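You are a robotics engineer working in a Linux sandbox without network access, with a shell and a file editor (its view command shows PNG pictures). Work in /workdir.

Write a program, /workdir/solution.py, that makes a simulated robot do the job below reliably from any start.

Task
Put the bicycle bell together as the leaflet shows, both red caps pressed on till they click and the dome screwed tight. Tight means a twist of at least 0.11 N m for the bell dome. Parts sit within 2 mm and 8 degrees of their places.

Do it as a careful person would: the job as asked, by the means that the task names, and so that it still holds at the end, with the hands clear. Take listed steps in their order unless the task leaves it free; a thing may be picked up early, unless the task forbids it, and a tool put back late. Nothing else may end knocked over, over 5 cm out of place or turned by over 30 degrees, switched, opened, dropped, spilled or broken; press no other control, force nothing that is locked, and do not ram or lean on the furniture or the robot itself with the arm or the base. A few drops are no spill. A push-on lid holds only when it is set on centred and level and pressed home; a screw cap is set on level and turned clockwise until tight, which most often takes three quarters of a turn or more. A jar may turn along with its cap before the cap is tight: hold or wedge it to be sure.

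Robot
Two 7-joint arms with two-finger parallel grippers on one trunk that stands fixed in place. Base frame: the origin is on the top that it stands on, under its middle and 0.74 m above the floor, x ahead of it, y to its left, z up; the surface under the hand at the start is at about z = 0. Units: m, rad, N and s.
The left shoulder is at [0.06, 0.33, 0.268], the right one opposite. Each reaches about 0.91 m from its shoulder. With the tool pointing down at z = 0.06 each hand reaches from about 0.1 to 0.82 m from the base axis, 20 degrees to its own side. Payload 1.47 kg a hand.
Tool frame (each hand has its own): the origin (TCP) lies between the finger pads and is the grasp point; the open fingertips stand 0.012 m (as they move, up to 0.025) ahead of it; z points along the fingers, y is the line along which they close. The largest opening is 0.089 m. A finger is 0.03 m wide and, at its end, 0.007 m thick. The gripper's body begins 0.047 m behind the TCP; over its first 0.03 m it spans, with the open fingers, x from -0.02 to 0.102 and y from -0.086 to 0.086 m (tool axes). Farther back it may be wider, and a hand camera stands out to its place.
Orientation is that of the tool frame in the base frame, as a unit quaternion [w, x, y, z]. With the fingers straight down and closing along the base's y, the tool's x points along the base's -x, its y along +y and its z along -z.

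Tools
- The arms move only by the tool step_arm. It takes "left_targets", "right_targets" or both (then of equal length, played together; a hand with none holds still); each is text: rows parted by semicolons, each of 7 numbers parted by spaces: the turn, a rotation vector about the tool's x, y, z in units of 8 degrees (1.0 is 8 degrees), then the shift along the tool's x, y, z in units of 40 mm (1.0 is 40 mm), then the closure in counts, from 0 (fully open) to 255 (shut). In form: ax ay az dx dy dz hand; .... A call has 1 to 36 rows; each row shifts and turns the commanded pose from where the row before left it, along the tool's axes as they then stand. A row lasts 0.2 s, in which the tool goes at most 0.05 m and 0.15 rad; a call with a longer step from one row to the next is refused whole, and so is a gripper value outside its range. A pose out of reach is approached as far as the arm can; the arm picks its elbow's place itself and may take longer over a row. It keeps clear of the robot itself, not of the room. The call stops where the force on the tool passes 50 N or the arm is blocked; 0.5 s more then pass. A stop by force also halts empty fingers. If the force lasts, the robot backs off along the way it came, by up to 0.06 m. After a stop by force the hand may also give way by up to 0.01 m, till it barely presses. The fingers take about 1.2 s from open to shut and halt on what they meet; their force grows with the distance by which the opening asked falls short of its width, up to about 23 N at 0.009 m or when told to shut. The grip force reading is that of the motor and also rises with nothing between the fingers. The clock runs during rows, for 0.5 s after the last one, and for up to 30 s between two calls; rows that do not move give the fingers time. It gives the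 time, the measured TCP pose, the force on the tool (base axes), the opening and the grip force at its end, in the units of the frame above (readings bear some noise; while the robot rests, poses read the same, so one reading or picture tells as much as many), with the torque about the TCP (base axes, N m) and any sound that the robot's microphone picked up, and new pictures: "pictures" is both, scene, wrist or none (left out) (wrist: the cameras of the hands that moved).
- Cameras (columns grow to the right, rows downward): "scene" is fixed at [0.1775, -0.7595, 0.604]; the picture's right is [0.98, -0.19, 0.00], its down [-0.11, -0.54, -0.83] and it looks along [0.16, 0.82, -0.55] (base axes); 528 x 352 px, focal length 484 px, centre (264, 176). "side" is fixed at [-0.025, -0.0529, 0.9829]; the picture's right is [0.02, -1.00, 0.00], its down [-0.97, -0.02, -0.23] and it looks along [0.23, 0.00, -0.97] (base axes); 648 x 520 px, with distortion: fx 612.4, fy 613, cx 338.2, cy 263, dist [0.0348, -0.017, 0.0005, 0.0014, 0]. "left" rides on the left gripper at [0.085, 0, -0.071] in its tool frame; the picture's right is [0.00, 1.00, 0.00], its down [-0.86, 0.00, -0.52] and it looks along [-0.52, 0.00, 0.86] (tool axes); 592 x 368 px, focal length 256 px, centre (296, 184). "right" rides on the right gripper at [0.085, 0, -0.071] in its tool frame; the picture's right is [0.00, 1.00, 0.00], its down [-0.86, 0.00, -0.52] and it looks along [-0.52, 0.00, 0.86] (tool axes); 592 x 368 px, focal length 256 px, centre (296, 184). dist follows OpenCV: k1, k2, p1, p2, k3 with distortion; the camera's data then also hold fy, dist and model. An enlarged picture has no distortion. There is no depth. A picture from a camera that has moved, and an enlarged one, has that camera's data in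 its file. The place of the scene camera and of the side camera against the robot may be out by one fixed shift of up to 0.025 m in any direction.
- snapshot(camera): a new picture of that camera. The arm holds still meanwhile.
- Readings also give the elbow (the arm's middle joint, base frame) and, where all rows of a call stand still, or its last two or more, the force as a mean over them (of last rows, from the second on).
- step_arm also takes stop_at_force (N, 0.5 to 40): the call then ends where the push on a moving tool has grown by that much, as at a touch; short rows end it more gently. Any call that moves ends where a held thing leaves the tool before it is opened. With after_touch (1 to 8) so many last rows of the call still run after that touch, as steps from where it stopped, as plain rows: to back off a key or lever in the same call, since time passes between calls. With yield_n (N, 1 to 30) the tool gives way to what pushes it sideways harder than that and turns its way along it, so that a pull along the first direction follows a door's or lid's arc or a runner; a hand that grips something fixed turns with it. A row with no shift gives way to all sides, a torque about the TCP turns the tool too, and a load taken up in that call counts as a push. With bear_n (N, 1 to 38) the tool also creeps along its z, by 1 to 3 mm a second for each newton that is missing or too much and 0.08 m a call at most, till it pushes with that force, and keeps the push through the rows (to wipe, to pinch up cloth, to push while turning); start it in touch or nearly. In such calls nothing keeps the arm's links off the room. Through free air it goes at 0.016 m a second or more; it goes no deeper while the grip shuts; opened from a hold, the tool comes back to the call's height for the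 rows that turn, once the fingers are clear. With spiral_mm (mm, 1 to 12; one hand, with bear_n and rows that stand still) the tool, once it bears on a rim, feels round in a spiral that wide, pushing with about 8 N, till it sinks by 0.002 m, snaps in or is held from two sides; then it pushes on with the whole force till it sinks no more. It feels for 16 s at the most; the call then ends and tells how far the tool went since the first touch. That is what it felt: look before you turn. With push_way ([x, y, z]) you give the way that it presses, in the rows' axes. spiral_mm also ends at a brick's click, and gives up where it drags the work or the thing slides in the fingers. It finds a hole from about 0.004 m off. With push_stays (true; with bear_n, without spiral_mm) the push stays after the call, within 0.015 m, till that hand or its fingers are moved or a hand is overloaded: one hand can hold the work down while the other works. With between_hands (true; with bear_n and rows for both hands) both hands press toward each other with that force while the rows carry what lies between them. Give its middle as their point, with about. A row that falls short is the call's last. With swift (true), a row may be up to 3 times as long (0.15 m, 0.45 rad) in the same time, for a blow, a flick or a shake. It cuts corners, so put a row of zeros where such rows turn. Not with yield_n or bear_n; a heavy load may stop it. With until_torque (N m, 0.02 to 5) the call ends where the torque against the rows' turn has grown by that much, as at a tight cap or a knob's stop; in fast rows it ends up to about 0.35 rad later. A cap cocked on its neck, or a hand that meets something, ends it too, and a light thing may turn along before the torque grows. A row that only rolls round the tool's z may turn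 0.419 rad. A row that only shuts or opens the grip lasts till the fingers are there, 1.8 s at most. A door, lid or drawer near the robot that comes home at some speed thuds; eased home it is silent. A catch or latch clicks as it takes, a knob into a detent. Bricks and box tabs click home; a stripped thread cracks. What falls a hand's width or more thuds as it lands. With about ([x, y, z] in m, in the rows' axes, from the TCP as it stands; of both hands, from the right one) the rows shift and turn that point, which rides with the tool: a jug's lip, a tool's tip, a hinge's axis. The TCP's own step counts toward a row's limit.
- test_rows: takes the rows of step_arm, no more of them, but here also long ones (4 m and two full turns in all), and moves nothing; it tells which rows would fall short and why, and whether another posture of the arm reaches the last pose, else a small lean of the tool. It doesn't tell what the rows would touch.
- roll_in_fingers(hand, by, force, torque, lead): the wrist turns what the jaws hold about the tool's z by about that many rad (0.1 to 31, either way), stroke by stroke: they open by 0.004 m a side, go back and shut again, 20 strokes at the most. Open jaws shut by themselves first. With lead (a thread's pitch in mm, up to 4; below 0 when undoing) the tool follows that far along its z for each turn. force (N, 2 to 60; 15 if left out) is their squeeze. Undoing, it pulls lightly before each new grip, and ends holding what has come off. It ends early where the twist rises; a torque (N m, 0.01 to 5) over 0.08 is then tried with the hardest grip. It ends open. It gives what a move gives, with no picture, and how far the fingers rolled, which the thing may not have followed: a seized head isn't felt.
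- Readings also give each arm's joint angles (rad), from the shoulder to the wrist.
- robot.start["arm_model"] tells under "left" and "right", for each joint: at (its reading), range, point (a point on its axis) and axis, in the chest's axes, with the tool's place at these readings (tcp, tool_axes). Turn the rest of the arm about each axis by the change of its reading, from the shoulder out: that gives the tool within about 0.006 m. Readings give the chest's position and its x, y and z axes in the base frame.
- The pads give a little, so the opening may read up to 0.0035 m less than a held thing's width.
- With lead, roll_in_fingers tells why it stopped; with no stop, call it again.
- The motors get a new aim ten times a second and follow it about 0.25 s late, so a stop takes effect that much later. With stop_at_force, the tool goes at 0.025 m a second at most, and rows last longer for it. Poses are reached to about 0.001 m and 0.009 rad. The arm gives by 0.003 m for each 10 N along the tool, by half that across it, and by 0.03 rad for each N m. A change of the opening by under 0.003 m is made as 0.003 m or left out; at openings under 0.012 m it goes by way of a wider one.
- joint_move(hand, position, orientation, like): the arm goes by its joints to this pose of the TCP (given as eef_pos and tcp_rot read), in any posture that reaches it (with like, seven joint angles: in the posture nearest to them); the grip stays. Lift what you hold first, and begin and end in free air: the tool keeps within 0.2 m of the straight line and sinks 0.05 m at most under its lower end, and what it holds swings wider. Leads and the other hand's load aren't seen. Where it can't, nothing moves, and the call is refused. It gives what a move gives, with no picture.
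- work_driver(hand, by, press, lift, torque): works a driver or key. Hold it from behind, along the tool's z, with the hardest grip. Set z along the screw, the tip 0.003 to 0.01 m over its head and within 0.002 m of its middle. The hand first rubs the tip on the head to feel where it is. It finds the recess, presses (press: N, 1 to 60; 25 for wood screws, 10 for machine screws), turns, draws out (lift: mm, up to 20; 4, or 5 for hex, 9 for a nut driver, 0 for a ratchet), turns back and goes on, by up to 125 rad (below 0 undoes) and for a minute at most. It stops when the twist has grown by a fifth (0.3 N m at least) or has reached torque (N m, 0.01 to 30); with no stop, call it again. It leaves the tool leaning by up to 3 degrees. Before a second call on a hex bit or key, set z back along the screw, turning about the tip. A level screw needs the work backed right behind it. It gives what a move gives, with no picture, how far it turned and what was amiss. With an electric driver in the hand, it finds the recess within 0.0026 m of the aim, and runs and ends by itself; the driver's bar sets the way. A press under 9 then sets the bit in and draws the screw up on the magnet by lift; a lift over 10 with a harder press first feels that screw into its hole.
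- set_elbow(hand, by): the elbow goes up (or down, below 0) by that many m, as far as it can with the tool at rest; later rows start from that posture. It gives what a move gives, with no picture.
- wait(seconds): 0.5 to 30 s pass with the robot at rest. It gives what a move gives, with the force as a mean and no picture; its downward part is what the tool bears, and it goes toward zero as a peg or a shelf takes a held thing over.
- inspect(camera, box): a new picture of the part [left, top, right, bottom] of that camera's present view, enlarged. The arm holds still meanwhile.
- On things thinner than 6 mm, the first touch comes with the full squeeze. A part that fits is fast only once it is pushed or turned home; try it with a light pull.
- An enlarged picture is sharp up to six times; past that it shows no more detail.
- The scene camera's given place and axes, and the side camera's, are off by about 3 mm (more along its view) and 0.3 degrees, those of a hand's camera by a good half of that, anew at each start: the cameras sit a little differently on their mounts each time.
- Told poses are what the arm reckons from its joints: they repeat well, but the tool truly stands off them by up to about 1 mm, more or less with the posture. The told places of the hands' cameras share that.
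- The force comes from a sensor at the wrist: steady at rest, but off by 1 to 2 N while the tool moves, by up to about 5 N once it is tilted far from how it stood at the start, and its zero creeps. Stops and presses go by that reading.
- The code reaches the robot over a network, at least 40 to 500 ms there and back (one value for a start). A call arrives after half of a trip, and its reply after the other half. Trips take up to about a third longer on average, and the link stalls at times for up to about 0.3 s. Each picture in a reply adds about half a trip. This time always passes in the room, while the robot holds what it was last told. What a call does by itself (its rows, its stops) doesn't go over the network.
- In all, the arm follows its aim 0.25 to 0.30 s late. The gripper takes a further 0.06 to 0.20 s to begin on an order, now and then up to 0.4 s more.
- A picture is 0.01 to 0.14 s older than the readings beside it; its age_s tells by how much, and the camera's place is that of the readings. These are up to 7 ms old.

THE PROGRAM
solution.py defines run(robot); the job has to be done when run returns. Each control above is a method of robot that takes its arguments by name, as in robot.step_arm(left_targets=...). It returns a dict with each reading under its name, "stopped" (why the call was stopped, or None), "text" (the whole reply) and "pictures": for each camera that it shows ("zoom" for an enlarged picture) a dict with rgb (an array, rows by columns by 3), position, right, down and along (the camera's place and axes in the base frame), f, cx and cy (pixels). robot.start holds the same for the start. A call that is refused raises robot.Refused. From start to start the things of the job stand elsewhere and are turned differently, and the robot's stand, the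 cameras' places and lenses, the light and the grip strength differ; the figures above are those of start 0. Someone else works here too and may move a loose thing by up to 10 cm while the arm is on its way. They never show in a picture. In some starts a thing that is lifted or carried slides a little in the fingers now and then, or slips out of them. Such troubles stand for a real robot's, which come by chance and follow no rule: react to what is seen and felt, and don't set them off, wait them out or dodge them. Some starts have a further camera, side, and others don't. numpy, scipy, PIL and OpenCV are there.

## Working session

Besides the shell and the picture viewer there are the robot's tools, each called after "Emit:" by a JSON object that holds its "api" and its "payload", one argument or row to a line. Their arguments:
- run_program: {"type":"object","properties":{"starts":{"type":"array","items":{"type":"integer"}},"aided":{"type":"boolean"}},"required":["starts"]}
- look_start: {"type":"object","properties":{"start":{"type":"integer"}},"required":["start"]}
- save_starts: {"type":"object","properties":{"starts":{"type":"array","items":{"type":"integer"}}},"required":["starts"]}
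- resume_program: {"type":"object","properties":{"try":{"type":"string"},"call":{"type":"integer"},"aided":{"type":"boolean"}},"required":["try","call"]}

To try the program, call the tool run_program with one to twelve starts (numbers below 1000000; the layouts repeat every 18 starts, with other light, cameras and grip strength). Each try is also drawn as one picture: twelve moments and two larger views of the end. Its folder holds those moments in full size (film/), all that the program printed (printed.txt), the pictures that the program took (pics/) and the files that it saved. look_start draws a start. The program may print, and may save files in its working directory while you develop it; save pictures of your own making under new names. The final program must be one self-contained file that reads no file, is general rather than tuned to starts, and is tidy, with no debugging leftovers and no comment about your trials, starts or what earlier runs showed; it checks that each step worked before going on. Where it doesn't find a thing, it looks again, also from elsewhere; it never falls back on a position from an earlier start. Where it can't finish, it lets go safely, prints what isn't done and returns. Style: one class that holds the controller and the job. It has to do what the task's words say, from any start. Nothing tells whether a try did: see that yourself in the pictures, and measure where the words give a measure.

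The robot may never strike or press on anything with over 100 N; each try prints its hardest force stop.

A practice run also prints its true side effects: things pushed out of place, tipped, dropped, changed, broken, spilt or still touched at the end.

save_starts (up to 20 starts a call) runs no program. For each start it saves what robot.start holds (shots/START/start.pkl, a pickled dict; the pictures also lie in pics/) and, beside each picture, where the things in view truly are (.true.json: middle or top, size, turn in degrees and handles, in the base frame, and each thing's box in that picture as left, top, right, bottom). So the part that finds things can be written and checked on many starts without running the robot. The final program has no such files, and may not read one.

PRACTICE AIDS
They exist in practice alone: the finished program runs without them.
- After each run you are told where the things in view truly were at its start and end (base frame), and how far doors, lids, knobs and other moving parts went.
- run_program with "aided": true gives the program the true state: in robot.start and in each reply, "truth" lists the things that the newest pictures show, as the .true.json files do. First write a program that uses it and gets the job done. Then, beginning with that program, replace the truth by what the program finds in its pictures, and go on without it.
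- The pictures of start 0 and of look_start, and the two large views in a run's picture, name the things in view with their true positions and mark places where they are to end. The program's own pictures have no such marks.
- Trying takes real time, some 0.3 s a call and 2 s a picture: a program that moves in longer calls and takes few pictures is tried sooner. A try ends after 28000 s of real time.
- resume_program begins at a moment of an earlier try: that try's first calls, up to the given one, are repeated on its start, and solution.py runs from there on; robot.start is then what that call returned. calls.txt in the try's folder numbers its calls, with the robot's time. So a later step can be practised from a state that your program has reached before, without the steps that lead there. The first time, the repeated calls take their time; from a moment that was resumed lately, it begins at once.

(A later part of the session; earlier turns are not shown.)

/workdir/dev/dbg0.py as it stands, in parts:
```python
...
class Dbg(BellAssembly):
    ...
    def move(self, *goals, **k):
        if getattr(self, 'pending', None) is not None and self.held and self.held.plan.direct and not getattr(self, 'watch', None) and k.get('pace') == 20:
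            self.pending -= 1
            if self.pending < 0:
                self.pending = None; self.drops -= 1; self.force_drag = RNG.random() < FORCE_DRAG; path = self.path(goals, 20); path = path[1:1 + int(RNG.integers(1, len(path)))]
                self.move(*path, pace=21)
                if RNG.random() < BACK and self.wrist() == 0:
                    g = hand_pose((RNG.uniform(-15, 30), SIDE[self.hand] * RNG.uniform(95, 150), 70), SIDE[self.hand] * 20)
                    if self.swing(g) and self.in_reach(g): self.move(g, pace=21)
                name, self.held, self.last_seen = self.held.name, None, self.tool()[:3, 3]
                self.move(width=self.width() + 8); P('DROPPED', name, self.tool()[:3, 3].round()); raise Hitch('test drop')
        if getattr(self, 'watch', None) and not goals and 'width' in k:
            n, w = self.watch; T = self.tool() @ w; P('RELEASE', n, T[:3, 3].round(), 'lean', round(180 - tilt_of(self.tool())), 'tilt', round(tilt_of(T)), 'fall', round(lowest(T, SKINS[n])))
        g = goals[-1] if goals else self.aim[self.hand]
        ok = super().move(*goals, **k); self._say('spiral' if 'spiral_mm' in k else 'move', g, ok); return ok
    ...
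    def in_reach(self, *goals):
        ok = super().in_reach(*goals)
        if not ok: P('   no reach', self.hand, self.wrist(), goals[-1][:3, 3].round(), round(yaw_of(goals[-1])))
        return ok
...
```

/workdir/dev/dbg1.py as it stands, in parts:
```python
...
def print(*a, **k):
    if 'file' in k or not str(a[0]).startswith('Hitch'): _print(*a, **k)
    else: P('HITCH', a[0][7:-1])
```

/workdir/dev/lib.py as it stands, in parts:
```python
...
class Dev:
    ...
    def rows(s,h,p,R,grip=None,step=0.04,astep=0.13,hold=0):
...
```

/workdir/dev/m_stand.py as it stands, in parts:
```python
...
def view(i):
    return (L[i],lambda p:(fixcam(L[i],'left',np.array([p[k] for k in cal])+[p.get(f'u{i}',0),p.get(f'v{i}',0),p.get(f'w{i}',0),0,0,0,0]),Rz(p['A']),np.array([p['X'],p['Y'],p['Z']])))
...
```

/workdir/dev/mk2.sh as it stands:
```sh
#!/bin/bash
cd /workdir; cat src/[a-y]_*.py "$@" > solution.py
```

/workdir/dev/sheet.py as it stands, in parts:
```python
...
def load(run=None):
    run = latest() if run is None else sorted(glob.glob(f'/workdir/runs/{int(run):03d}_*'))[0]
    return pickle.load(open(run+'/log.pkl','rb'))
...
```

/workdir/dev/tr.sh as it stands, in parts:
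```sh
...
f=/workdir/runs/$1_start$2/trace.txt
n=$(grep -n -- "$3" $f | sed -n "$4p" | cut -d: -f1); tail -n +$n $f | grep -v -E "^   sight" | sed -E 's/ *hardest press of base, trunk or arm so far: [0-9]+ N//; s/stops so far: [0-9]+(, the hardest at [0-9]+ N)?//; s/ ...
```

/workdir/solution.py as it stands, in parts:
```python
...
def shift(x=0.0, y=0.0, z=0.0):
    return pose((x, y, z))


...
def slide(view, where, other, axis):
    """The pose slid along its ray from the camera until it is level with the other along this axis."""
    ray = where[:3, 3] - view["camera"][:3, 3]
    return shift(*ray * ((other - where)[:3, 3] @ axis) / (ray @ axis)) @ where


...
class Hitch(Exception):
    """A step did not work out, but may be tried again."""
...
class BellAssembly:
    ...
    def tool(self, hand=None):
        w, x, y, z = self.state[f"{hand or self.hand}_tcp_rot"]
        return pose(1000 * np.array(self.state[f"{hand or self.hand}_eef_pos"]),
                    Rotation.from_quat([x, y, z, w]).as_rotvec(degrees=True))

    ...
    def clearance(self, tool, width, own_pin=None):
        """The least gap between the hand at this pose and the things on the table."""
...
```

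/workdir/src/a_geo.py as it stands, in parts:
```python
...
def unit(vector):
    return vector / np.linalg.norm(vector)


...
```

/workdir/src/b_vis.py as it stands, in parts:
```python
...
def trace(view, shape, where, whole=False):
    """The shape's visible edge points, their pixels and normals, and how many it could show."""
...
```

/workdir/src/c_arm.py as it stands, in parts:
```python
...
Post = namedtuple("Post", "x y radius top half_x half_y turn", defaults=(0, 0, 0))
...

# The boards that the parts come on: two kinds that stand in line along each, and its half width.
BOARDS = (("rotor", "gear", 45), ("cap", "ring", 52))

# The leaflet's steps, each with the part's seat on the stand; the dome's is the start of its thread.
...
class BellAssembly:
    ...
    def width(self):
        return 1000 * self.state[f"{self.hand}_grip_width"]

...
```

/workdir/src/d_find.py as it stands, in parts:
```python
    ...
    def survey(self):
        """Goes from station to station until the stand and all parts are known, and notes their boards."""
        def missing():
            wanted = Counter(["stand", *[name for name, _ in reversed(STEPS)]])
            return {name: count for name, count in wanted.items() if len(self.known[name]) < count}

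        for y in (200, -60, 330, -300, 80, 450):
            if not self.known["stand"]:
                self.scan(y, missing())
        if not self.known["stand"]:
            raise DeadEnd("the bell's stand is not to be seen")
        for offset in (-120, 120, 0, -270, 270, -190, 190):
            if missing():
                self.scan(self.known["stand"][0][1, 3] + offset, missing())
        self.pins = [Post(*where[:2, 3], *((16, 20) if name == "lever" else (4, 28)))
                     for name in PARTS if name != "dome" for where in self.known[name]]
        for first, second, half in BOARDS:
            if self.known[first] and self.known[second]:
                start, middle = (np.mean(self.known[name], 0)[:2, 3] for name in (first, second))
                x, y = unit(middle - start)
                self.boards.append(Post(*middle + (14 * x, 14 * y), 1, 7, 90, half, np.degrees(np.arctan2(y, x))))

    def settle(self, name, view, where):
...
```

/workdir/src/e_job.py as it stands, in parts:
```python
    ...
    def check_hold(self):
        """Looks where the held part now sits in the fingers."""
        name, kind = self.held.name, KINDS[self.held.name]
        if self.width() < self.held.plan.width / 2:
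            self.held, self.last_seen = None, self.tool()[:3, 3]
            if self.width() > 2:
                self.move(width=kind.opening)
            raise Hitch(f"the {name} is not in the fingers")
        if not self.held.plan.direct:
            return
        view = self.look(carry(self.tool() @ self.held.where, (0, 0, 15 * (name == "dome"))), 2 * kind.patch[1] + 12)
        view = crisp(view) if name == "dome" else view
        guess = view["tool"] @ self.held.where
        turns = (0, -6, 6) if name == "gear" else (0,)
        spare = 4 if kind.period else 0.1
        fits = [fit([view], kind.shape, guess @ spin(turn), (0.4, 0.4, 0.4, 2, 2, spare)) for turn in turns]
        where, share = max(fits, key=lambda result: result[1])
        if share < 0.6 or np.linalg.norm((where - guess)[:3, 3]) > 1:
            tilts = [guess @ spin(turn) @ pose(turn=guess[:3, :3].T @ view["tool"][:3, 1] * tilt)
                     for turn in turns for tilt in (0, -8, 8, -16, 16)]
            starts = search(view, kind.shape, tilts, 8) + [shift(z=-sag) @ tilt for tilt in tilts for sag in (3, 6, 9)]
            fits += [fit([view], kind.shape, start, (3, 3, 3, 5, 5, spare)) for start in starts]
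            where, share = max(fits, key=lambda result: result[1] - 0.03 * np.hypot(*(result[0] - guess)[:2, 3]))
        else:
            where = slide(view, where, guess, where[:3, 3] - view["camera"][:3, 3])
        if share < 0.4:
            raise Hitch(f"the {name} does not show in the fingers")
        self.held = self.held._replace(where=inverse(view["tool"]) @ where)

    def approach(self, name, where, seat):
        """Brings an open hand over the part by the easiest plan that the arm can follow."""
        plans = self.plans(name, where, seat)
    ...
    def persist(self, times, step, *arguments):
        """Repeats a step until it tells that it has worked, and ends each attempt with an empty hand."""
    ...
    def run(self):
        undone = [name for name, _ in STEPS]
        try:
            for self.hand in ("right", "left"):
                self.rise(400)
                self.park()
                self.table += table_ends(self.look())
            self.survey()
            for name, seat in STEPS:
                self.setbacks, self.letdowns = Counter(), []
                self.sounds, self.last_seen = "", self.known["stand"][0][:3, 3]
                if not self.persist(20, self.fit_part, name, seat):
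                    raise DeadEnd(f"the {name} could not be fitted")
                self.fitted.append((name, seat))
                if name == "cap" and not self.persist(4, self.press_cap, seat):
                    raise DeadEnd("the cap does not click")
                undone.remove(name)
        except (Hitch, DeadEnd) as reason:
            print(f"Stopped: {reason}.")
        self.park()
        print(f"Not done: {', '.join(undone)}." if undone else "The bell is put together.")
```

View /tmp/m.png

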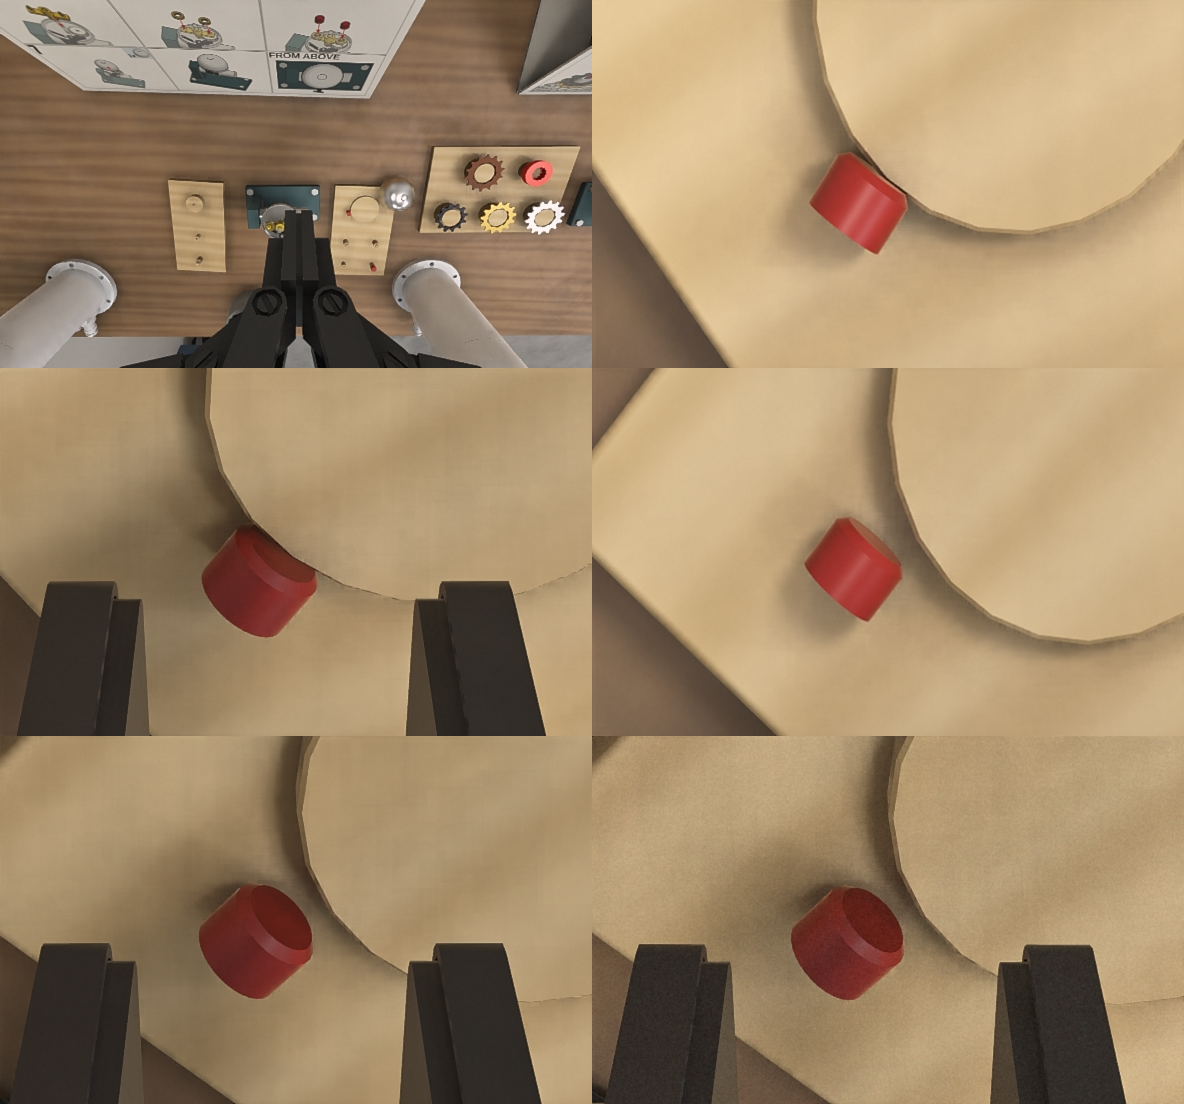

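```bash
cd /workdir && cat > /tmp/v.py <<'E'
import pickle, numpy as np, cv2, sys
from scipy.optimize import least_squares
L=pickle.load(open('runs/057_start904/log.pkl','rb'))
px={81:[(226,0),(228,50),(240,98),(265,143),(298,178),(340,206),(388,223),(438,229),(485,222),(528,203),(565,172)],
    82:[(213,0),(210,48),(226,100),(257,148),(305,190)],
    96:[(303,0),(299,58),(306,113),(323,165),(350,210),(395,247),(445,267),(497,272),(545,262)],
    97:[(313,15),(303,75),(311,130),(340,180),(375,215)]}
def ray(v,p):
    d=v['camera'][:3,:3]@np.r_[(np.array(p)-v['centre'])/v['f'],1]; return v['camera'][:3,3],d
def res(q):
    r=[]
    for i,ps in px.items():
        for p in ps:
            o,d=ray(L[i],p); x=o+d*(q[2]-o[2])/d[2]; r.append(np.hypot(*(x[:2]-q[:2]))-q[3])
    return r
s=least_squares(res,[240,-197,16,22]); print(s.x, np.std(s.fun))
st=[l['state'] for l in L if 'state' in l][-1]
print(np.round(st['pins'],1)); print(np.round(st['boards'],1))
E
python /tmp/v.py; python - <<'E'
import json,glob,numpy as np
for d in sorted(glob.glob('/workdir/shots/*'),key=lambda s:int(s.split('/')[-1]))[:18]:
    T={}
    for f in glob.glob(d+'/**/*.true.json',recursive=True):
        j=json.load(open(f)); j=j if isinstance(j,list) else j.get('things',j)
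        for t in j: T[t['name']]=t
    if 'dome board' in T and 'bell dome' in T:
        b,m=T['dome board'],T['bell dome']; print(d.split('/')[-1], np.round(1000*(np.array(m['middle'])-b['middle'])), b.get('size'), T.get('gear board',{}).get('size'))
E
```

```text
[ 226.01494981 -197.07870028   13.53009873   23.74822293] 0.19959461092399225
[[ 238.4   84.9   16.    20.     0.     0.     0. ]
 [ 176.3   90.2    4.    28.     0.     0.     0. ]
 [ 126.4   92.5    4.    28.     0.     0.     0. ]
 [ 161.8 -168.8    4.    28.     0.     0.     0. ]
 [ 160.3 -220.7    4.    28.     0.     0.     0. ]
 [ 114.9 -168.4    4.    28.     0.     0.     0. ]
 [ 113.4 -220.5    4.    28.     0.     0.     0. ]]
[[ 190.3   89.5    1.     7.    90.    45.    -2.6]
 [ 175.  -194.8    1.     7.    90.    52.    -0.3]]Traceback (most recent call last):
  File "<stdin>", line 8, in <module>
KeyError: 'middle'
```

```bash
cd /workdir && grep -n "def hand_cloud" -B2 -A22 src/*.py | cut -d- -f3- | cut -c1-130; grep -n "def tip_reach" -A5 src/*.py | cut -d- -f3-; ls dev; cat dev/rec.py | head -30
```

```text
@cache
src/b_xkin.py:61:def hand_cloud(width):
    """Points on the underside of fingers, gripper body and camera, in the tool frame."""
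    def sheet(x0, x1, y0, y1, z):
        xs, ys = np.linspace(x0, x1, int((x1 - x0) / 8) + 2), np.linspace(y0, y1, int((y1 - y0) / 8) + 2)
        return [(x, side * y, z) for x in xs for y in ys for side in (1, -1)]
    tip, inner = tip_reach(width), width / 2
    return np.array(sheet(-16, 16, inner, inner + 7, tip) + sheet(-13, 13, inner, inner + 7, tip)
                    + sheet(-8, 8, inner, inner + 13, tip - 8) + sheet(-20, 20, inner, inner + 28, tip - 40)
                    + sheet(-22, 22, 0, inner + 42, -47) + sheet(20, 104, 0, 18, -50) + sheet(-55, 40, 0, 50, -75))


src/a_geo.py:184:def tip_reach(width):
    """How far the fingertips stand ahead of the TCP at this opening."""
    return np.sqrt(55 ** 2 - (width / 2 - 9) ** 2) - 30


FINGER_AXES = np.array([[0, 1, 0, 0], [0, 0, 1, 0], [1, 0, 0, 0], [0, 0, 0, 1.0]])
bias.py
clean_v1.py
clean_v2.py
clean_v3.py
clean_v4.py
clean_v5.py
clean_v6.py
clicks.py
d1.py
d2.py
dbg.py
dbg0.py
dbg1.py
dbg_bind.py
e1.py
e10.py
e11.py
e2.py
e3.py
e4.py
e5.py
e6.py
e7.py
e8.py
e9.py
ex.py
ex2.py
geo.py
k1.py
k2.py
k3.py
k4.py
k5.py
kin.py
lev.py
lib.py
m_dome.py
m_fing.py
m_parts.py
m_stand.py
mk.sh
mk2.sh
off.py
r1.py
r2.py
r3.py
r4.py
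r5.py
r6.py
r7.py
rec.py
res_dome.py
s1.py
s10.py
s11.py
s12.py
s13.py
s14.py
s15.py
s16.py
s17.py
s18.py
s19.py
s2.py
s20.py
s21.py
s3.py
s4.py
s5.py
s6.py
s7.py
s8.py
s9.py
sh2.py
sheet.py
show.py
show2.py
st.py
stand.pkl
stand2.pkl
sub.py
summ.py
t.py
t1.py
t10.py
t11.py
t2.py
t3.py
t4.py
t5.py
t6.py
t7.py
t8.py
t9.py
tail.py
tr.sh
tri.py
truth.py
x1.py
x2.py
x3.py
x_dome.py
x_flip.py
x_roll.py
x_rows.py
import sys,glob,re
for f in sorted(glob.glob(f'/workdir/runs/{int(sys.argv[1]):03d}_start*/trace.txt')):
    if len(sys.argv)>2 and f.split('start')[-1].split('/')[0] not in sys.argv[2:]: continue
    out=[]; miss=0
    for l in open(f).read().split('\n'):
        N=lambda s:','.join(str(round(float(x))) for x in s.split())
        if l.startswith('DROPPED'): out.append('\n  DROP '+l.split()[1]+' @'+N(l[l.index('[')+1:l.index(']')]))
        elif l.startswith('   EXAMINE'):
            if l.endswith('none'): out.append('?')
            else:
                m=re.search(r' (v\d+)-\d+ \[(.*?)\] yaw \S+ tilt (\S+) low (\S+)',l); out.append(f'<{m.group(1)} {N(m.group(2))} t{m.group(3)} l{float(m.group(4)):.0f}>')
        elif l.startswith('DRAG'): out.append('drag')
        elif l.startswith('RELEASE'): out.append('rel('+'/'.join(l.split()[-5::2])+')')
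        elif l.startswith('HITCH') and 'test' not in l: out.append('H:'+re.sub(r'the |lever |gear |rotor |ring |cap |dome ','',l[6:]+' ').strip().replace(' ','_')[:22])
        elif l.startswith('SEATED') and float(l.split()[-1])>.55: out.append('OK'+l.split()[1][0])
        elif 'Error' in l: out.append(l[:150])
    s=' '.join(out); s=re.sub(r'(\? ){2,}',lambda m:f'?x{len(m.group(0))//2} ',s+' ')
    s=re.sub(r'((?:<[^>]*> )?H:\S+ )((?:(?:<[^>]*> )?H:(?:no_hand|is_no)\S+ |\? |\?x\d+ ){3,})',lambda m:m.group(1)+f'...x{m.group(2).count("H:")} ',s)
    print(f.split('/')[-2][4:],s)
```

```bash
cd /workdir && python - <<'E'
import re
def sub(p,a,b):
    s=open(p).read(); assert s.count(a)==1,(p,a); open(p,'w').write(s.replace(a,b))
sub('src/c_arm.py','''# The boards that the parts come on: two kinds that stand in line along each, and its half width.
BOARDS = (("rotor", "gear", 45), ("cap", "ring", 52))
''','''# The boards that the parts come on, the dome's with its boss: two kinds that stand in line
# along each, and its posts, with x measured along that line from the second kind.
BOARDS = (("rotor", "gear", [Post(14, 0, 1, 7, 90, 45)]),
          ("cap", "ring", [Post(14, 0, 1, 7, 90, 52), Post(65, 0, 25, 15)]))
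''')
sub('src/d_find.py','''        for first, second, half in BOARDS:''','''        for first, second, posts in BOARDS:''')
sub('src/d_find.py','''                x, y = unit(middle - start)
                self.boards.append(Post(*middle + (14 * x, 14 * y), 1, 7, 90, half, np.degrees(np.arctan2(y, x))))
''','''                along = unit(middle - start)
                turn = np.degrees(np.arctan2(along[1], along[0]))
                self.boards += [Post(*middle + post.x * along, *post[2:6], turn) for post in posts]
''')
sub('src/e_job.py','self.persist(20, self.fit_part','self.persist(30, self.fit_part')
E
sed -n '44,100p' runs/057_start913/trace.txt | grep -v -E "^   sight|swing|refused" | sed -E 's/ *hardest press of base, trunk or arm so far: [0-9]+ N//; s/stops so far: [0-9]+(, the hardest at [0-9]+ N)?//; s/ +/ /g; s/\[ /[/g; s/Tz \S+ //' | cut -c1-180; diff dev/dbg0.py dev/dbg.py; diff dev/dbg0.py dev/dbg1.py; cat dev/r7.py | head -30
```

```text
37 move l [274.3 656.6 48.5] 99 err [0.3 0.4 -0.1] F [0.2 0.5 0.1] w 12.8 
38 move l [276. 656.9 48.5] 99 err [0.5 -0.5 -0.3] F [0.1 0.5 0.1] w 4.4 
40 move l [276. 656.9 48.5] 99 err [0.5 -0.5 -0.3] F [0. 0.5 0.1] w 4.4 
42 move l [276. 656.9 68.5] 99 err [0.4 0.1 -0.3] F [0.2 0.4 0.1] w 4.4 
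 fit lever v[19] at [294.41 660.03 45.3 ] yaw 9.1 tilt 0.2 q 0.73 d [-0.48 -0.13 0.15 -0.03 0.15 -0.12]
HITCH the lever has slipped out of the fingers
45 move l [282.9 598.8 142.3] 98 err [-0.2 0.4 -0.2] F [0.5 0.3 0.2] w 0.0 
46 move l [282.9 598.8 190. ] 98 err [-0.1 -0.1 -0.4] F [0.1 0.5 0.5] w 0.0 
 EXAMINE lever [226. 229. 20.] v21-21 none
 EXAMINE lever [298. 191. 20.] v22-22 none
 EXAMINE lever [211. 505. 99.] v23-23 none
 EXAMINE lever [163. 472. 20.] v24-24 none
 EXAMINE lever [289. 581. 20.] v25-26 [284.75 569.11 9.24] yaw -45 tilt 2 low 1.5
== pick lever
 plans 5 0.2s [(6.4, 'l', 0, 0, 0), (15.7, 'l', 150, 0, 0), (17.7, 'l', 150, 0, 0)]
 relays 296 16.5s [(29.1, 'l', -150, 16, 'lean', 45), (29.1, 'l', -150, 16, 'lean', 45)]
148 move l [226.2 529.1 144.9] 45 err [0.1 -0. -0.5] F [0.7 0.1 -0. ] w 12.8 
153 move l [273.8 580.6 69. ] 45 err [0.3 -0.1 -0.4] F [0.4 0.2 -0.1] w 12.8 
 cross_sight lever v[27, 28] at [283.89 568.09 5.68] yaw -43.9 tilt 1.4 q 0.80 d [0.26 -1.28 -3.57 -0.08 -3.49 1.36]
155 move l [270.6 583.5 51.7] 46 err [0.1 0.2 -0. ] F [0.3 0.2 0.1] w 12.8 
157 move l [270.6 583.5 31.7] 46 err [0.5 0.2 -0.2] F [0.3 0. -0.1] w 12.8 
158 move l [271.9 582.4 31.7] 46 err [-0. -0.6 -0.3] F [0.3 -0.1 -0.2] w 0.0 
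159 move l [271.9 582.4 31.7] 46 err [0. -0.8 -0.3] F [0.4 -0.1 -0.1] w 0.0 
161 move l [271.8 582.4 51.7] 46 err [0.1 0.1 -0.2] F [0.8 -0.1 0.4] w 0.0 
HITCH the lever is not in the fingers
162 move l [271.9 582.4 140. ] 46 err [-0.5 0.1 -1. ] F [0.9 0.1 0.4] w 0.0 
163 move l [271.8 582.4 140. ] 46 err [-0.1 0.1 -0.7] F [0.6 0.2 0.1] w 0.0 
164 move l [271.8 582.4 190. ] 46 err [0.5 -0.1 -0.5] F [0.6 0.1 0.2] w 0.0 
 EXAMINE lever [226. 223. 20.] v30-30 none
 EXAMINE lever [282. 272. 20.] v31-31 none
 EXAMINE lever [211. 512. 99.] v32-32 none
 EXAMINE lever [163. 472. 20.] v33-33 none
 EXAMINE lever [367. 535. 20.] v34-35 [370.05 524.86 8.81] yaw -44 tilt 1 low 1.5
== pick lever
 plans 6 0.2s [(1.0, 'l', 0, 0, 0), (9.6, 'l', 0, 0, 0), (11.9, 'l', 150, 0, 0)]
 relays 982 20.6s [(23.4, 'l', 0, 16, 'lean', 0), (23.4, 'l', 0, 16, 'lean', 0)]
269 move l [307.1 488.2 145. ] 46 err [0.1 -0.1 -0.1] F [0.5 -0.3 -0.2] w 12.8 
275 move l [356.2 538.1 67.6] 46 err [-0.1 0.3 -0.1] F [0.4 0.1 -0.2] w 12.8 
 cross_sight lever v[36, 37] at [370.22 523.1 5.88] yaw -43.7 tilt 0.8 q 0.80 d [1.29 -1.14 -2.95 -0.43 0.41 -0.21]
276 move l [356.7 538.5 51.7] 46 err [0.5 -0.2 -0.3] F [0.4 -0.3 -0.3] w 12.8 
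278 move l [356.7 538.5 31.7] 46 err [0.3 -0. -0.3] F [0.4 -0.1 -0.1] w 12.8 
280 move l [357.9 537.4 31.7] 46 err [0.4 -0.6 -0.2] F [0.6 -0.1 0. ] w 4.4 
281 move l [357.9 537.4 31.7] 46 err [0.4 -0.6 -0.2] F [0.5 -0.2 -0.1] w 4.4 
283 move l [357.9 537.4 51.7] 46 err [0.2 -0.2 -0.6] F [0.5 0.1 0.1] w 4.4 
 fit lever v[38] at [370.83 524.45 27.87] yaw -43.8 tilt 0.6 q 0.62 d [-0.49 -0.31 -1.17 -0.41 0.27 -0.08]
 fit lever v[38] at [369.76 523.13 25.82] yaw -43.1 tilt 1.0 q 0.77 d [0.34 -2.59 -2.86 -0.97 -0.03 0.61]
 fit lever v[38] at [369.69 523.02 25.68] yaw -43.0 tilt 1.2 q 0.78 d [0.37 -2.9 -3.09 6.82 -0.17 0.79]
 fit lever v[38] at [369.66 522.89 25.47] yaw -42.5 tilt 2.2 q 0.68 d [0.44 -2.83 -3.6 13.82 -0.55 1.26]
 fit lever v[38] at [370.72 523.92 25.23] yaw -43.7 tilt 10.9 q 0.46 d [-0.2 -0.77 -0.82 -10.42 3.19 0.3 ]
 fit lever v[38] at [370.16 523.55 20.94] yaw -44.8 tilt 19.8 q 0.52 d [-0.35 -1.42 -2.11 -19.73 -0.09 -1.08]
 fit lever v[38] at [369.58 523.04 18.3 ] yaw -43.7 tilt 5.0 q 0.43 d [-0.42 -2.19 -1.75 5.03 0.57 0.02]
120c120
< DROP = {}; LAST = ''; NEAR = 0.2; FORCE_DRAG = 0.0; BACK = 0.0
---
> DROP = {'lever': 1, 'ring': 1, 'cap': 1, 'dome': 1}; LAST = ''; NEAR = 0.2; FORCE_DRAG = 0.0; BACK = 0.0
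120c120
< DROP = {}; LAST = ''; NEAR = 0.2; FORCE_DRAG = 0.0; BACK = 0.0
---
> DROP = {'gear': 1, 'rotor': 1, 'dome': 1}; LAST = ''; NEAR = 0.2; FORCE_DRAG = 0.0; BACK = 0.0
from ex import *
def why(b,tool,width):
    P_=b.posts()+b.pins; x,y,radius,top,hx,hy,turn=np.array(P_).T; pts=carry(tool,hand_cloud(width))
    local=(pts[:,:1]-x+1j*(pts[:,1:2]-y))*np.exp(-1j*np.radians(turn))
    be=np.hypot(np.maximum(abs(local.real)-hx,0),np.maximum(abs(local.imag)-hy,0))-radius
    g=np.maximum(be,pts[:,2:]-top); i,j=np.unravel_index(g.argmin(),g.shape); out=(round(g.min(),1),tuple(np.round(P_[j][:4]).astype(int).tolist()),pts[i].round().tolist())
    for n,w in b.built():
        s=carry(w,SKINS[n][::5]); g=np.maximum(cdist(pts[:,:2],s[:,:2])-3.5,pts[:,2:]-s[:,2]); i,j=np.unravel_index(g.argmin(),g.shape)
        if g.min()<out[0]: out=(round(g.min(),1),n,s[j].round().tolist(),pts[i].round().tolist())
    return out
for run,s,i in ((33,412,125),(32,402,67),(32,404,82)):
  L,ii=states(run,s); b,(name,T,seat)=restore(run,s,i,L); b.boards=[p._replace(top=7) for p in b.boards]
  p=carry(T,SKINS[name]); top=p[p[:,2]>p[:,2].max()-1]; o=[]
  for f,l in product(range(0,360,15),(-40,-25,25,45)):
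    ne=top[np.argmin(l*top@spin(f)[:3,0])]; take=hand_pose((top.mean(0)+ne)/2,f,l)@shift(15*np.sign(l),0,-tip_reach(0))
    w=min([why(b,lifted(take,k),0) for k in (0,20,45)]+[why(b,lifted(take,36+k),24) for k in (0,20,45)],key=lambda e:e[0])
    o.append((w[0],f,l,round(min(b.work_effort(h,take,w) for h in HANDS for w in WRISTS),1),w[1:]))
  print(s); [print('  ',e) for e in sorted(o,key=lambda e:-e[0])[:4]]
```

```bash
cd /workdir && sed -n '110,146p;226,270p' runs/057_start913/trace.txt | grep -v -E "swing|refused" | sed -E 's/ *hardest press of base, trunk or arm so far: [0-9]+ N//; s/stops so far: [0-9]+(, the hardest at [0-9]+ N)?//; s/ +/ /g; s/\[ /[/g; s/Tz \S+ //; s/\[[-0-9 ]+\] FAIL stopped in row/FAIL/' | cut -c1-150
```

```text
 fit lever v[38] at [368.99 522.09 23.35] yaw -42.1 tilt 11.2 q 0.56 d [-0.2 -3.9 -1.68 -4.76 0.18 1.54]
 fit lever v[38] at [370.79 524.24 22.38] yaw -44.2 tilt 16.0 q 0.42 d [-0.38 -0.65 -0.5 0.01 -0.22 -0.49]
 fit lever v[38] at [369.85 523.34 17.7 ] yaw -43.5 tilt 17.9 q 0.40 d [-0.43 -2.37 -1.76 1.9 0.6 0.01]
286 move l [307.1 488.2 145. ] 46 err [0.2 -0.2 -0.3] F [0.7 0. -0. ] w 4.4 
== place lever [-2.53 18.37 26.7 127.54 125.94 1.47]
287 move l [307.1 488.2 190. ] 46 err [-0.4 -0.2 -1. ] F [0.6 0. 0.2] w 4.4 
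289 move l [248.4 436.9 202.4] 79 err [0.2 -0.5 -0.2] F [0.4 0. 0. ] w 4.4 
295 move l [197.6 492.2 138.4] 79 err [0.2 -0.5 -0.3] F [0.3 0.4 0.2] w 4.4 
 fit lever v[41] at [215.32 487.13 111.96] yaw -10.1 tilt 0.2 q 0.81 d [0.05 -0.06 -0.02 0. 0.05 -0.07]
 cross_sight stand v[39, 40] at [234.8 490.18 71.1 ] yaw 0.1 tilt 0.2 q 0.84 d [-0.42 1.25 -2.45 -0.02 -0.03 -0.05]
297 move l [196.8 494.2 118. ] 79 err [-0.4 -0.2 0.2] F [0.3 0. 0. ] w 4.4 
299 move l [196.8 494.2 105.5] 79 err [0.5 0.2 -6.7] F [0.6 0.5 -0.4] w 4.8 FAIL 11 (left hand): touch
 fit lever v[42] at [214.95 489.29 86.12] yaw -10.4 tilt 1.6 q 0.78 d [0.11 -0.15 0.79 -0.15 -1.77 -0.35]
300 move l [196.8 494.2 115.2] 79 err [1. 0.2 0. ] F [0.3 0.3 -0.1] w 4.8 
301 move l [197.3 493.5 118.1] 80 err [0.2 0.4 0. ] F [0. 0.3 0.3] w 4.4 
304 move l [197.3 493.5 105.6] 80 err [0.5 0.1 -6.6] F [0.2 0.2 -0.1] w 4.8 FAIL 11 (left hand): touch
 fit lever v[43] at [214.77 488.73 85.68] yaw -9.8 tilt 0.6 q 0.77 d [-0.12 0.19 0.37 -0.27 0.49 0.11]
305 move l [197.3 493.5 115.2] 80 err [0.1 -0. 0.1] F [0.4 0.4 0.4] w 4.8 
305 move l [197.4 495.3 117.9] 80 err [0.5 0.2 -0.3] F [0.3 0.1 0.3] w 4.8 
308 move l [197.4 495.3 105.4] 80 err [0.6 0.1 -6.7] F [-0.1 0.3 -0.7] w 4.8 FAIL 10 (left hand): touch
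 fit lever v[44] at [215.28 490.12 85.83] yaw -9.7 tilt 0.1 q 0.78 d [-0.05 0.09 0.2 0.2 0.07 0.11]
309 move l [197.5 495.3 115.1] 80 err [0.1 0.2 -0.3] F [0.2 0.3 -0. ] w 4.8 
310 move l [198.2 494.4 117.9] 80 err [-0.1 -0.3 0.5] F [0.5 0.2 0. ] w 4.8 
312 move l [198.2 494.4 105.4] 80 err [1.2 -0.2 -6.7] F [0.1 0.1 -0.9] w 4.8 FAIL 11 (left hand): touch
 fit lever v[45] at [215.66 489.99 85.74] yaw -9.8 tilt 0.3 q 0.79 d [-0.04 0.14 0.25 0.31 -0. -0.07]
313 move l [198.2 494.4 115.1] 80 err [0.8 -0.1 -0.4] F [0.4 0.2 0.2] w 4.8 
314 move l [196.5 494.9 117.8] 80 err [-0.3 -0.2 0.6] F [0.3 0.5 0.2] w 4.8 
317 move l [196.5 494.9 105.3] 80 err [1. -0. -6.8] F [0.3 0.3 -0.5] w 4.8 FAIL 11 (left hand): touch
 fit lever v[46] at [214.17 490.27 85.86] yaw -9.7 tilt 0.1 q 0.78 d [-0.03 0.23 0.26 -0.36 -0.01 0.08]
318 move l [196.5 494.9 115.1] 80 err [-0.3 0.6 -0.1] F [0.1 0.3 0.3] w 4.8 
318 move l [198. 493.6 117.8] 80 err [0.1 -0.3 -0.1] F [-0. 0. 0.1] w 4.8 
321 move l [198. 493.6 105.3] 80 err [0.9 0.4 -6.8] F [0.4 0.2 -0.5] w 4.8 FAIL 10 (left hand): touch
 fit lever v[47] at [215.98 488.93 86. ] yaw -9.7 tilt 0.2 q 0.78 d [-0.05 0.2 0.19 0.15 0.08 -0.02]
322 move l [198. 493.6 115.1] 80 err [0.8 0.5 -0.2] F [0.5 0.4 0.1] w 4.8 
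323 move l [196.3 493.9 117.8] 80 err [-0.1 -0.1 0. ] F [0.4 0.1 0. ] w 4.4 
326 move l [196.3 493.9 105.3] 80 err [1.2 -0.1 -6.6] F [0.4 0.5 -0.3] w 4.8 FAIL 11 (left hand): touch
424 move l [315. 861. 53.2] 45 err [0.2 -0.4 0.2] F [0. -0. 0.1] w 4.4 
428 move l [315. 861. 33.2] 45 err [0.4 -0.2 -0.1] F [0.5 0.1 0. ] w 4.4 
RELEASE lever [326. 846. 7.] lean 0 tilt 2 fall 0
429 move l [315. 861. 33.2] 45 err [0.4 -0.2 -0.1] F [0.4 -0.1 -0.1] w 34.0 
431 move l [315. 861. 93.2] 45 err [0.2 0.4 -0.5] F [0.1 0. 0.1] w 34.0 
432 move l [315. 861. 140.] 45 err [-0.2 -0.4 0.1] F [-0. -0.1 0.4] w 34.0 
433 move l [315. 861. 140.] 45 err [0.1 -0.1 -0.8] F [0.5 0.1 0.2] w 0.0 
434 move l [315. 861. 190.] 45 err [0.1 0.2 -0.2] F [0.1 0.1 0.6] w 0.0 
 EXAMINE lever [296. 669. 20.] v68-68 none
 EXAMINE lever [184. 630. 20.] v69-70 none
 EXAMINE lever [256. 562. 20.] v71-72 none
 EXAMINE lever [230. 562. 20.] v73-73 none
498 move l [539.9 707. 420. ] 0 err [0.2 -0.1 -0.2] F [0.3 -0.1 -0. ] w 0.0 
 EXAMINE lever [325. 848. 20.] v75-76 [326.07 847.85 7.61] yaw -45 tilt 1 low 0.3
== pick lever
 plans 2 0.2s [(1.0, 'l', 0, 0, 0), (5.4, 'l', 0, 0, 0)]
 relays 943 26.9s [(23.5, 'l', 0, 16, 'lean', 0), (23.5, 'l', 0, 16, 'lean', 0)]
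550 move l [261.7 812.9 145. ] 45 err [0.2 0.4 -0.2] F [0.4 0.3 0.1] w 12.8 
556 move l [312.3 861.3 66.4] 45 err [0.1 -0. -0.2] F [0.6 0.1 0.1] w 12.8 
 cross_sight lever v[77, 78] at [326.29 847.43 5.71] yaw -44.9 tilt 0.5 q 0.78 d [0.43 -0.16 -1.91 -1.17 0.6 0.38]
557 move l [312.7 862.5 50.5] 45 err [0.1 0.4 -0.6] F [0.6 0.6 0.2] w 12.8 
559 move l [312.7 862.5 30.5] 45 err [-0.6 -0.1 0.2] F [0.4 0.3 -0.3] w 12.8 
561 move l [313.9 861.3 30.5] 45 err [-0.1 -0.5 -0.1] F [0.2 0.4 -0.1] w 4.4 
562 move l [313.9 861.3 30.5] 45 err [-0. -0.6 -0.1] F [0.3 0.4 -0.2] w 4.4 
564 move l [313.9 861.3 50.5] 45 err [0.3 -0.3 -0.4] F [0.5 0.2 0.1] w 4.4 
 fit lever v[79] at [326.47 848.49 26.84] yaw -45.3 tilt 0.5 q 0.73 d [-0.53 -0.54 -0.59 -0.13 0.38 -0.3 ]
567 move l [261.7 812.9 145. ] 45 err [-0. -0. -0.3] F [0.4 0.5 0.1] w 4.4 
== place lever [-0.05 18.12 23.33 -126.76 -127.31 -0.87]
568 move l [261.7 812.9 190. ] 45 err [-0.4 0.4 0.5] F [0.5 -0. 1.3] w 4.4 
571 move l [247. 437.7 197.4] 80 err [0.4 -0.4 0.1] F [0.1 0.5 0.1] w 4.4 
577 move l [196.1 492. 133.4] 80 err [-0.2 -0. -0.2] F [0.2 0.5 0.1] w 4.4 
 fit lever v[82] at [214.31 488.55 109.86] yaw -10.0 tilt 0.7 q 0.74 d [0.05 -0.3 -0.29 -0.39 0.75 -0.22]
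 cross_sight stand v[80, 81] at [234.75 490.01 70.49] yaw -0.1 tilt 0.0 q 0.82 d [0.15 -0.9 -1.83 -0.01 0.04 -0.18]
578 move l [196.1 491.6 113.3] 80 err [0.2 0.1 0.2] F [0.1 0.4 0.2] w 4.4 
582 move l [196.1 491.6 100.8] 80 err [0.6 0.3 -1.6] F [0.4 0.5 -1.8] w 4.4 
```

```bash
cd /workdir && cat > /tmp/c.py <<'E'
import glob,re,collections,numpy as np
H=collections.Counter(); rows=[]; n=0
for f in sorted(glob.glob('runs/0[3-5]*_start*/trace.txt')):
    if int(f.split('/')[1][:3])<36: continue
    n+=1
    T=open(f).read().split('\n')
    for i,l in enumerate(T):
        if l.startswith('HITCH') and 'test' not in l: H[l[6:]]+=1
        if l.startswith('== place lever'):
            v=[float(x) for x in l[l.index('[')+1:l.index(']')].split()]
            k=0
            for m in T[i+1:]:
                if m.startswith(('SEATED','HITCH')): break
                k+= 'touch' in m
            rows.append((f.split('/')[1],v[0],v[2],k,m[:30]))
print(n,H.most_common(24)); print(len(rows))
for r in rows:
    if abs(r[1])>0.8 or r[3]>2: print(r)
E
python /tmp/c.py; grep -n "def slide" -A8 src/*.py | cut -d- -f3-
```

```text
58 [('the rotor does not show on the bell', 12), ('the fingers cannot get round the dome', 11), ('the fingers cannot get round the cap', 10), ('the cap is no longer where it was', 9), ('the dome is no longer where it was', 7), ('the lever has slipped out of the fingers', 6), ('the lever is no longer where it was', 6), ('the gear is no longer where it was', 6), ('no hand can get at the ring', 6), ('no hand can get at the lever', 5), ('no hand can get at the gear', 5), ('the fingers cannot get round the lever', 4), ('the fingers cannot get round the rotor', 3), ('the dome does not get tight', 3), ('the lever is not in the fingers', 2), ('the ring is no longer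 where it was', 2), ('the right camera does not show its fingers', 2), ('the dome has slipped out of the fingers', 2), ('the gear is not in the fingers', 2), ('the fingers cannot get round the gear', 2), ('the dome is not in the fingers', 2), ('the hand cannot get to the bell', 1), ('no hand can get at the dome', 1), ('the cap is not in the fingers', 1)]
41
('036_start601', -2.04, 25.75, 9, 'SEATED lever 1.0')
('036_start606', -1.97, 24.81, 0, 'HITCH the hand cannot get to t')
('037_start604', -1.16, 25.55, 0, 'SEATED lever 1.0')
('044_start806', -0.81, 23.44, 6, 'SEATED lever 1.0')
('057_start913', -2.53, 26.7, 25, 'HITCH the lever does not go on')
src/b_vis.py:11:def slide(view, where, other, axis):
    """The pose slid along its ray from the camera until it is level with the other along this axis."""
    ray = where[:3, 3] - view["camera"][:3, 3]
    return shift(*ray * ((other - where)[:3, 3] @ axis) / (ray @ axis)) @ where


def crisp(view):
    """The view with soft reflections taken out, for the mirror-bright dome."""
    return {**view, "soft": 2 * (view["soft"] - cv2.GaussianBlur(view["soft"], (0, 0), 2))}
```

```bash
cd /workdir && python - <<'E'
def sub(p,a,b,q=None):
    s=open(p).read(); assert s.count(a)==1,(p,a); open(q or p,'w').write(s.replace(a,b))
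sub('src/e_job.py','''        else:
            where = slide(view, where, guess, where[:3, 3] - view["camera"][:3, 3])
        if share < 0.4:
            raise Hitch(f"the {name} does not show in the fingers")
''','''        if share < 0.4:
            raise Hitch(f"the {name} does not show in the fingers")
        equally_far = slide(view, where, guess, where[:3, 3] - view["camera"][:3, 3])
        if np.linalg.norm(((equally_far if name == "lever" else where) - guess)[:3, 3]) <= 1:
            where = equally_far
''')
sub('dev/dbg0.py',"""                if RNG.random() < BACK and""","""                if self.held.name in ('ring', 'cap'):
                    b = self.boards[-1]; a = RNG.uniform(0, 6.28); r = RNG.uniform(31, 37)
                    now = (self.tool() @ self.held.where)[:3, 3]; g = shift(b.x + r * np.cos(a) - now[0], b.y + r * np.sin(a) - now[1], 24 - now[2]) @ self.aim[self.hand]
                    if self.clearance(g, 26) > 1 and self.in_reach(shift(z=70) @ g, g): self.move(shift(z=60) @ self.aim[self.hand], shift(z=70) @ g, g, pace=21)
                if RNG.random() < BACK and""",'dev/dbg_boss.py')
sub('dev/dbg_boss.py',"DROP = {}; LAST = ''; NEAR = 0.2","DROP = {'ring': 1, 'cap': 1}; LAST = 'cap'; NEAR = 0.0")
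E
dev/mk2.sh dev/dbg_boss.py && python -m py_compile solution.py
```

```text
(no output)
```

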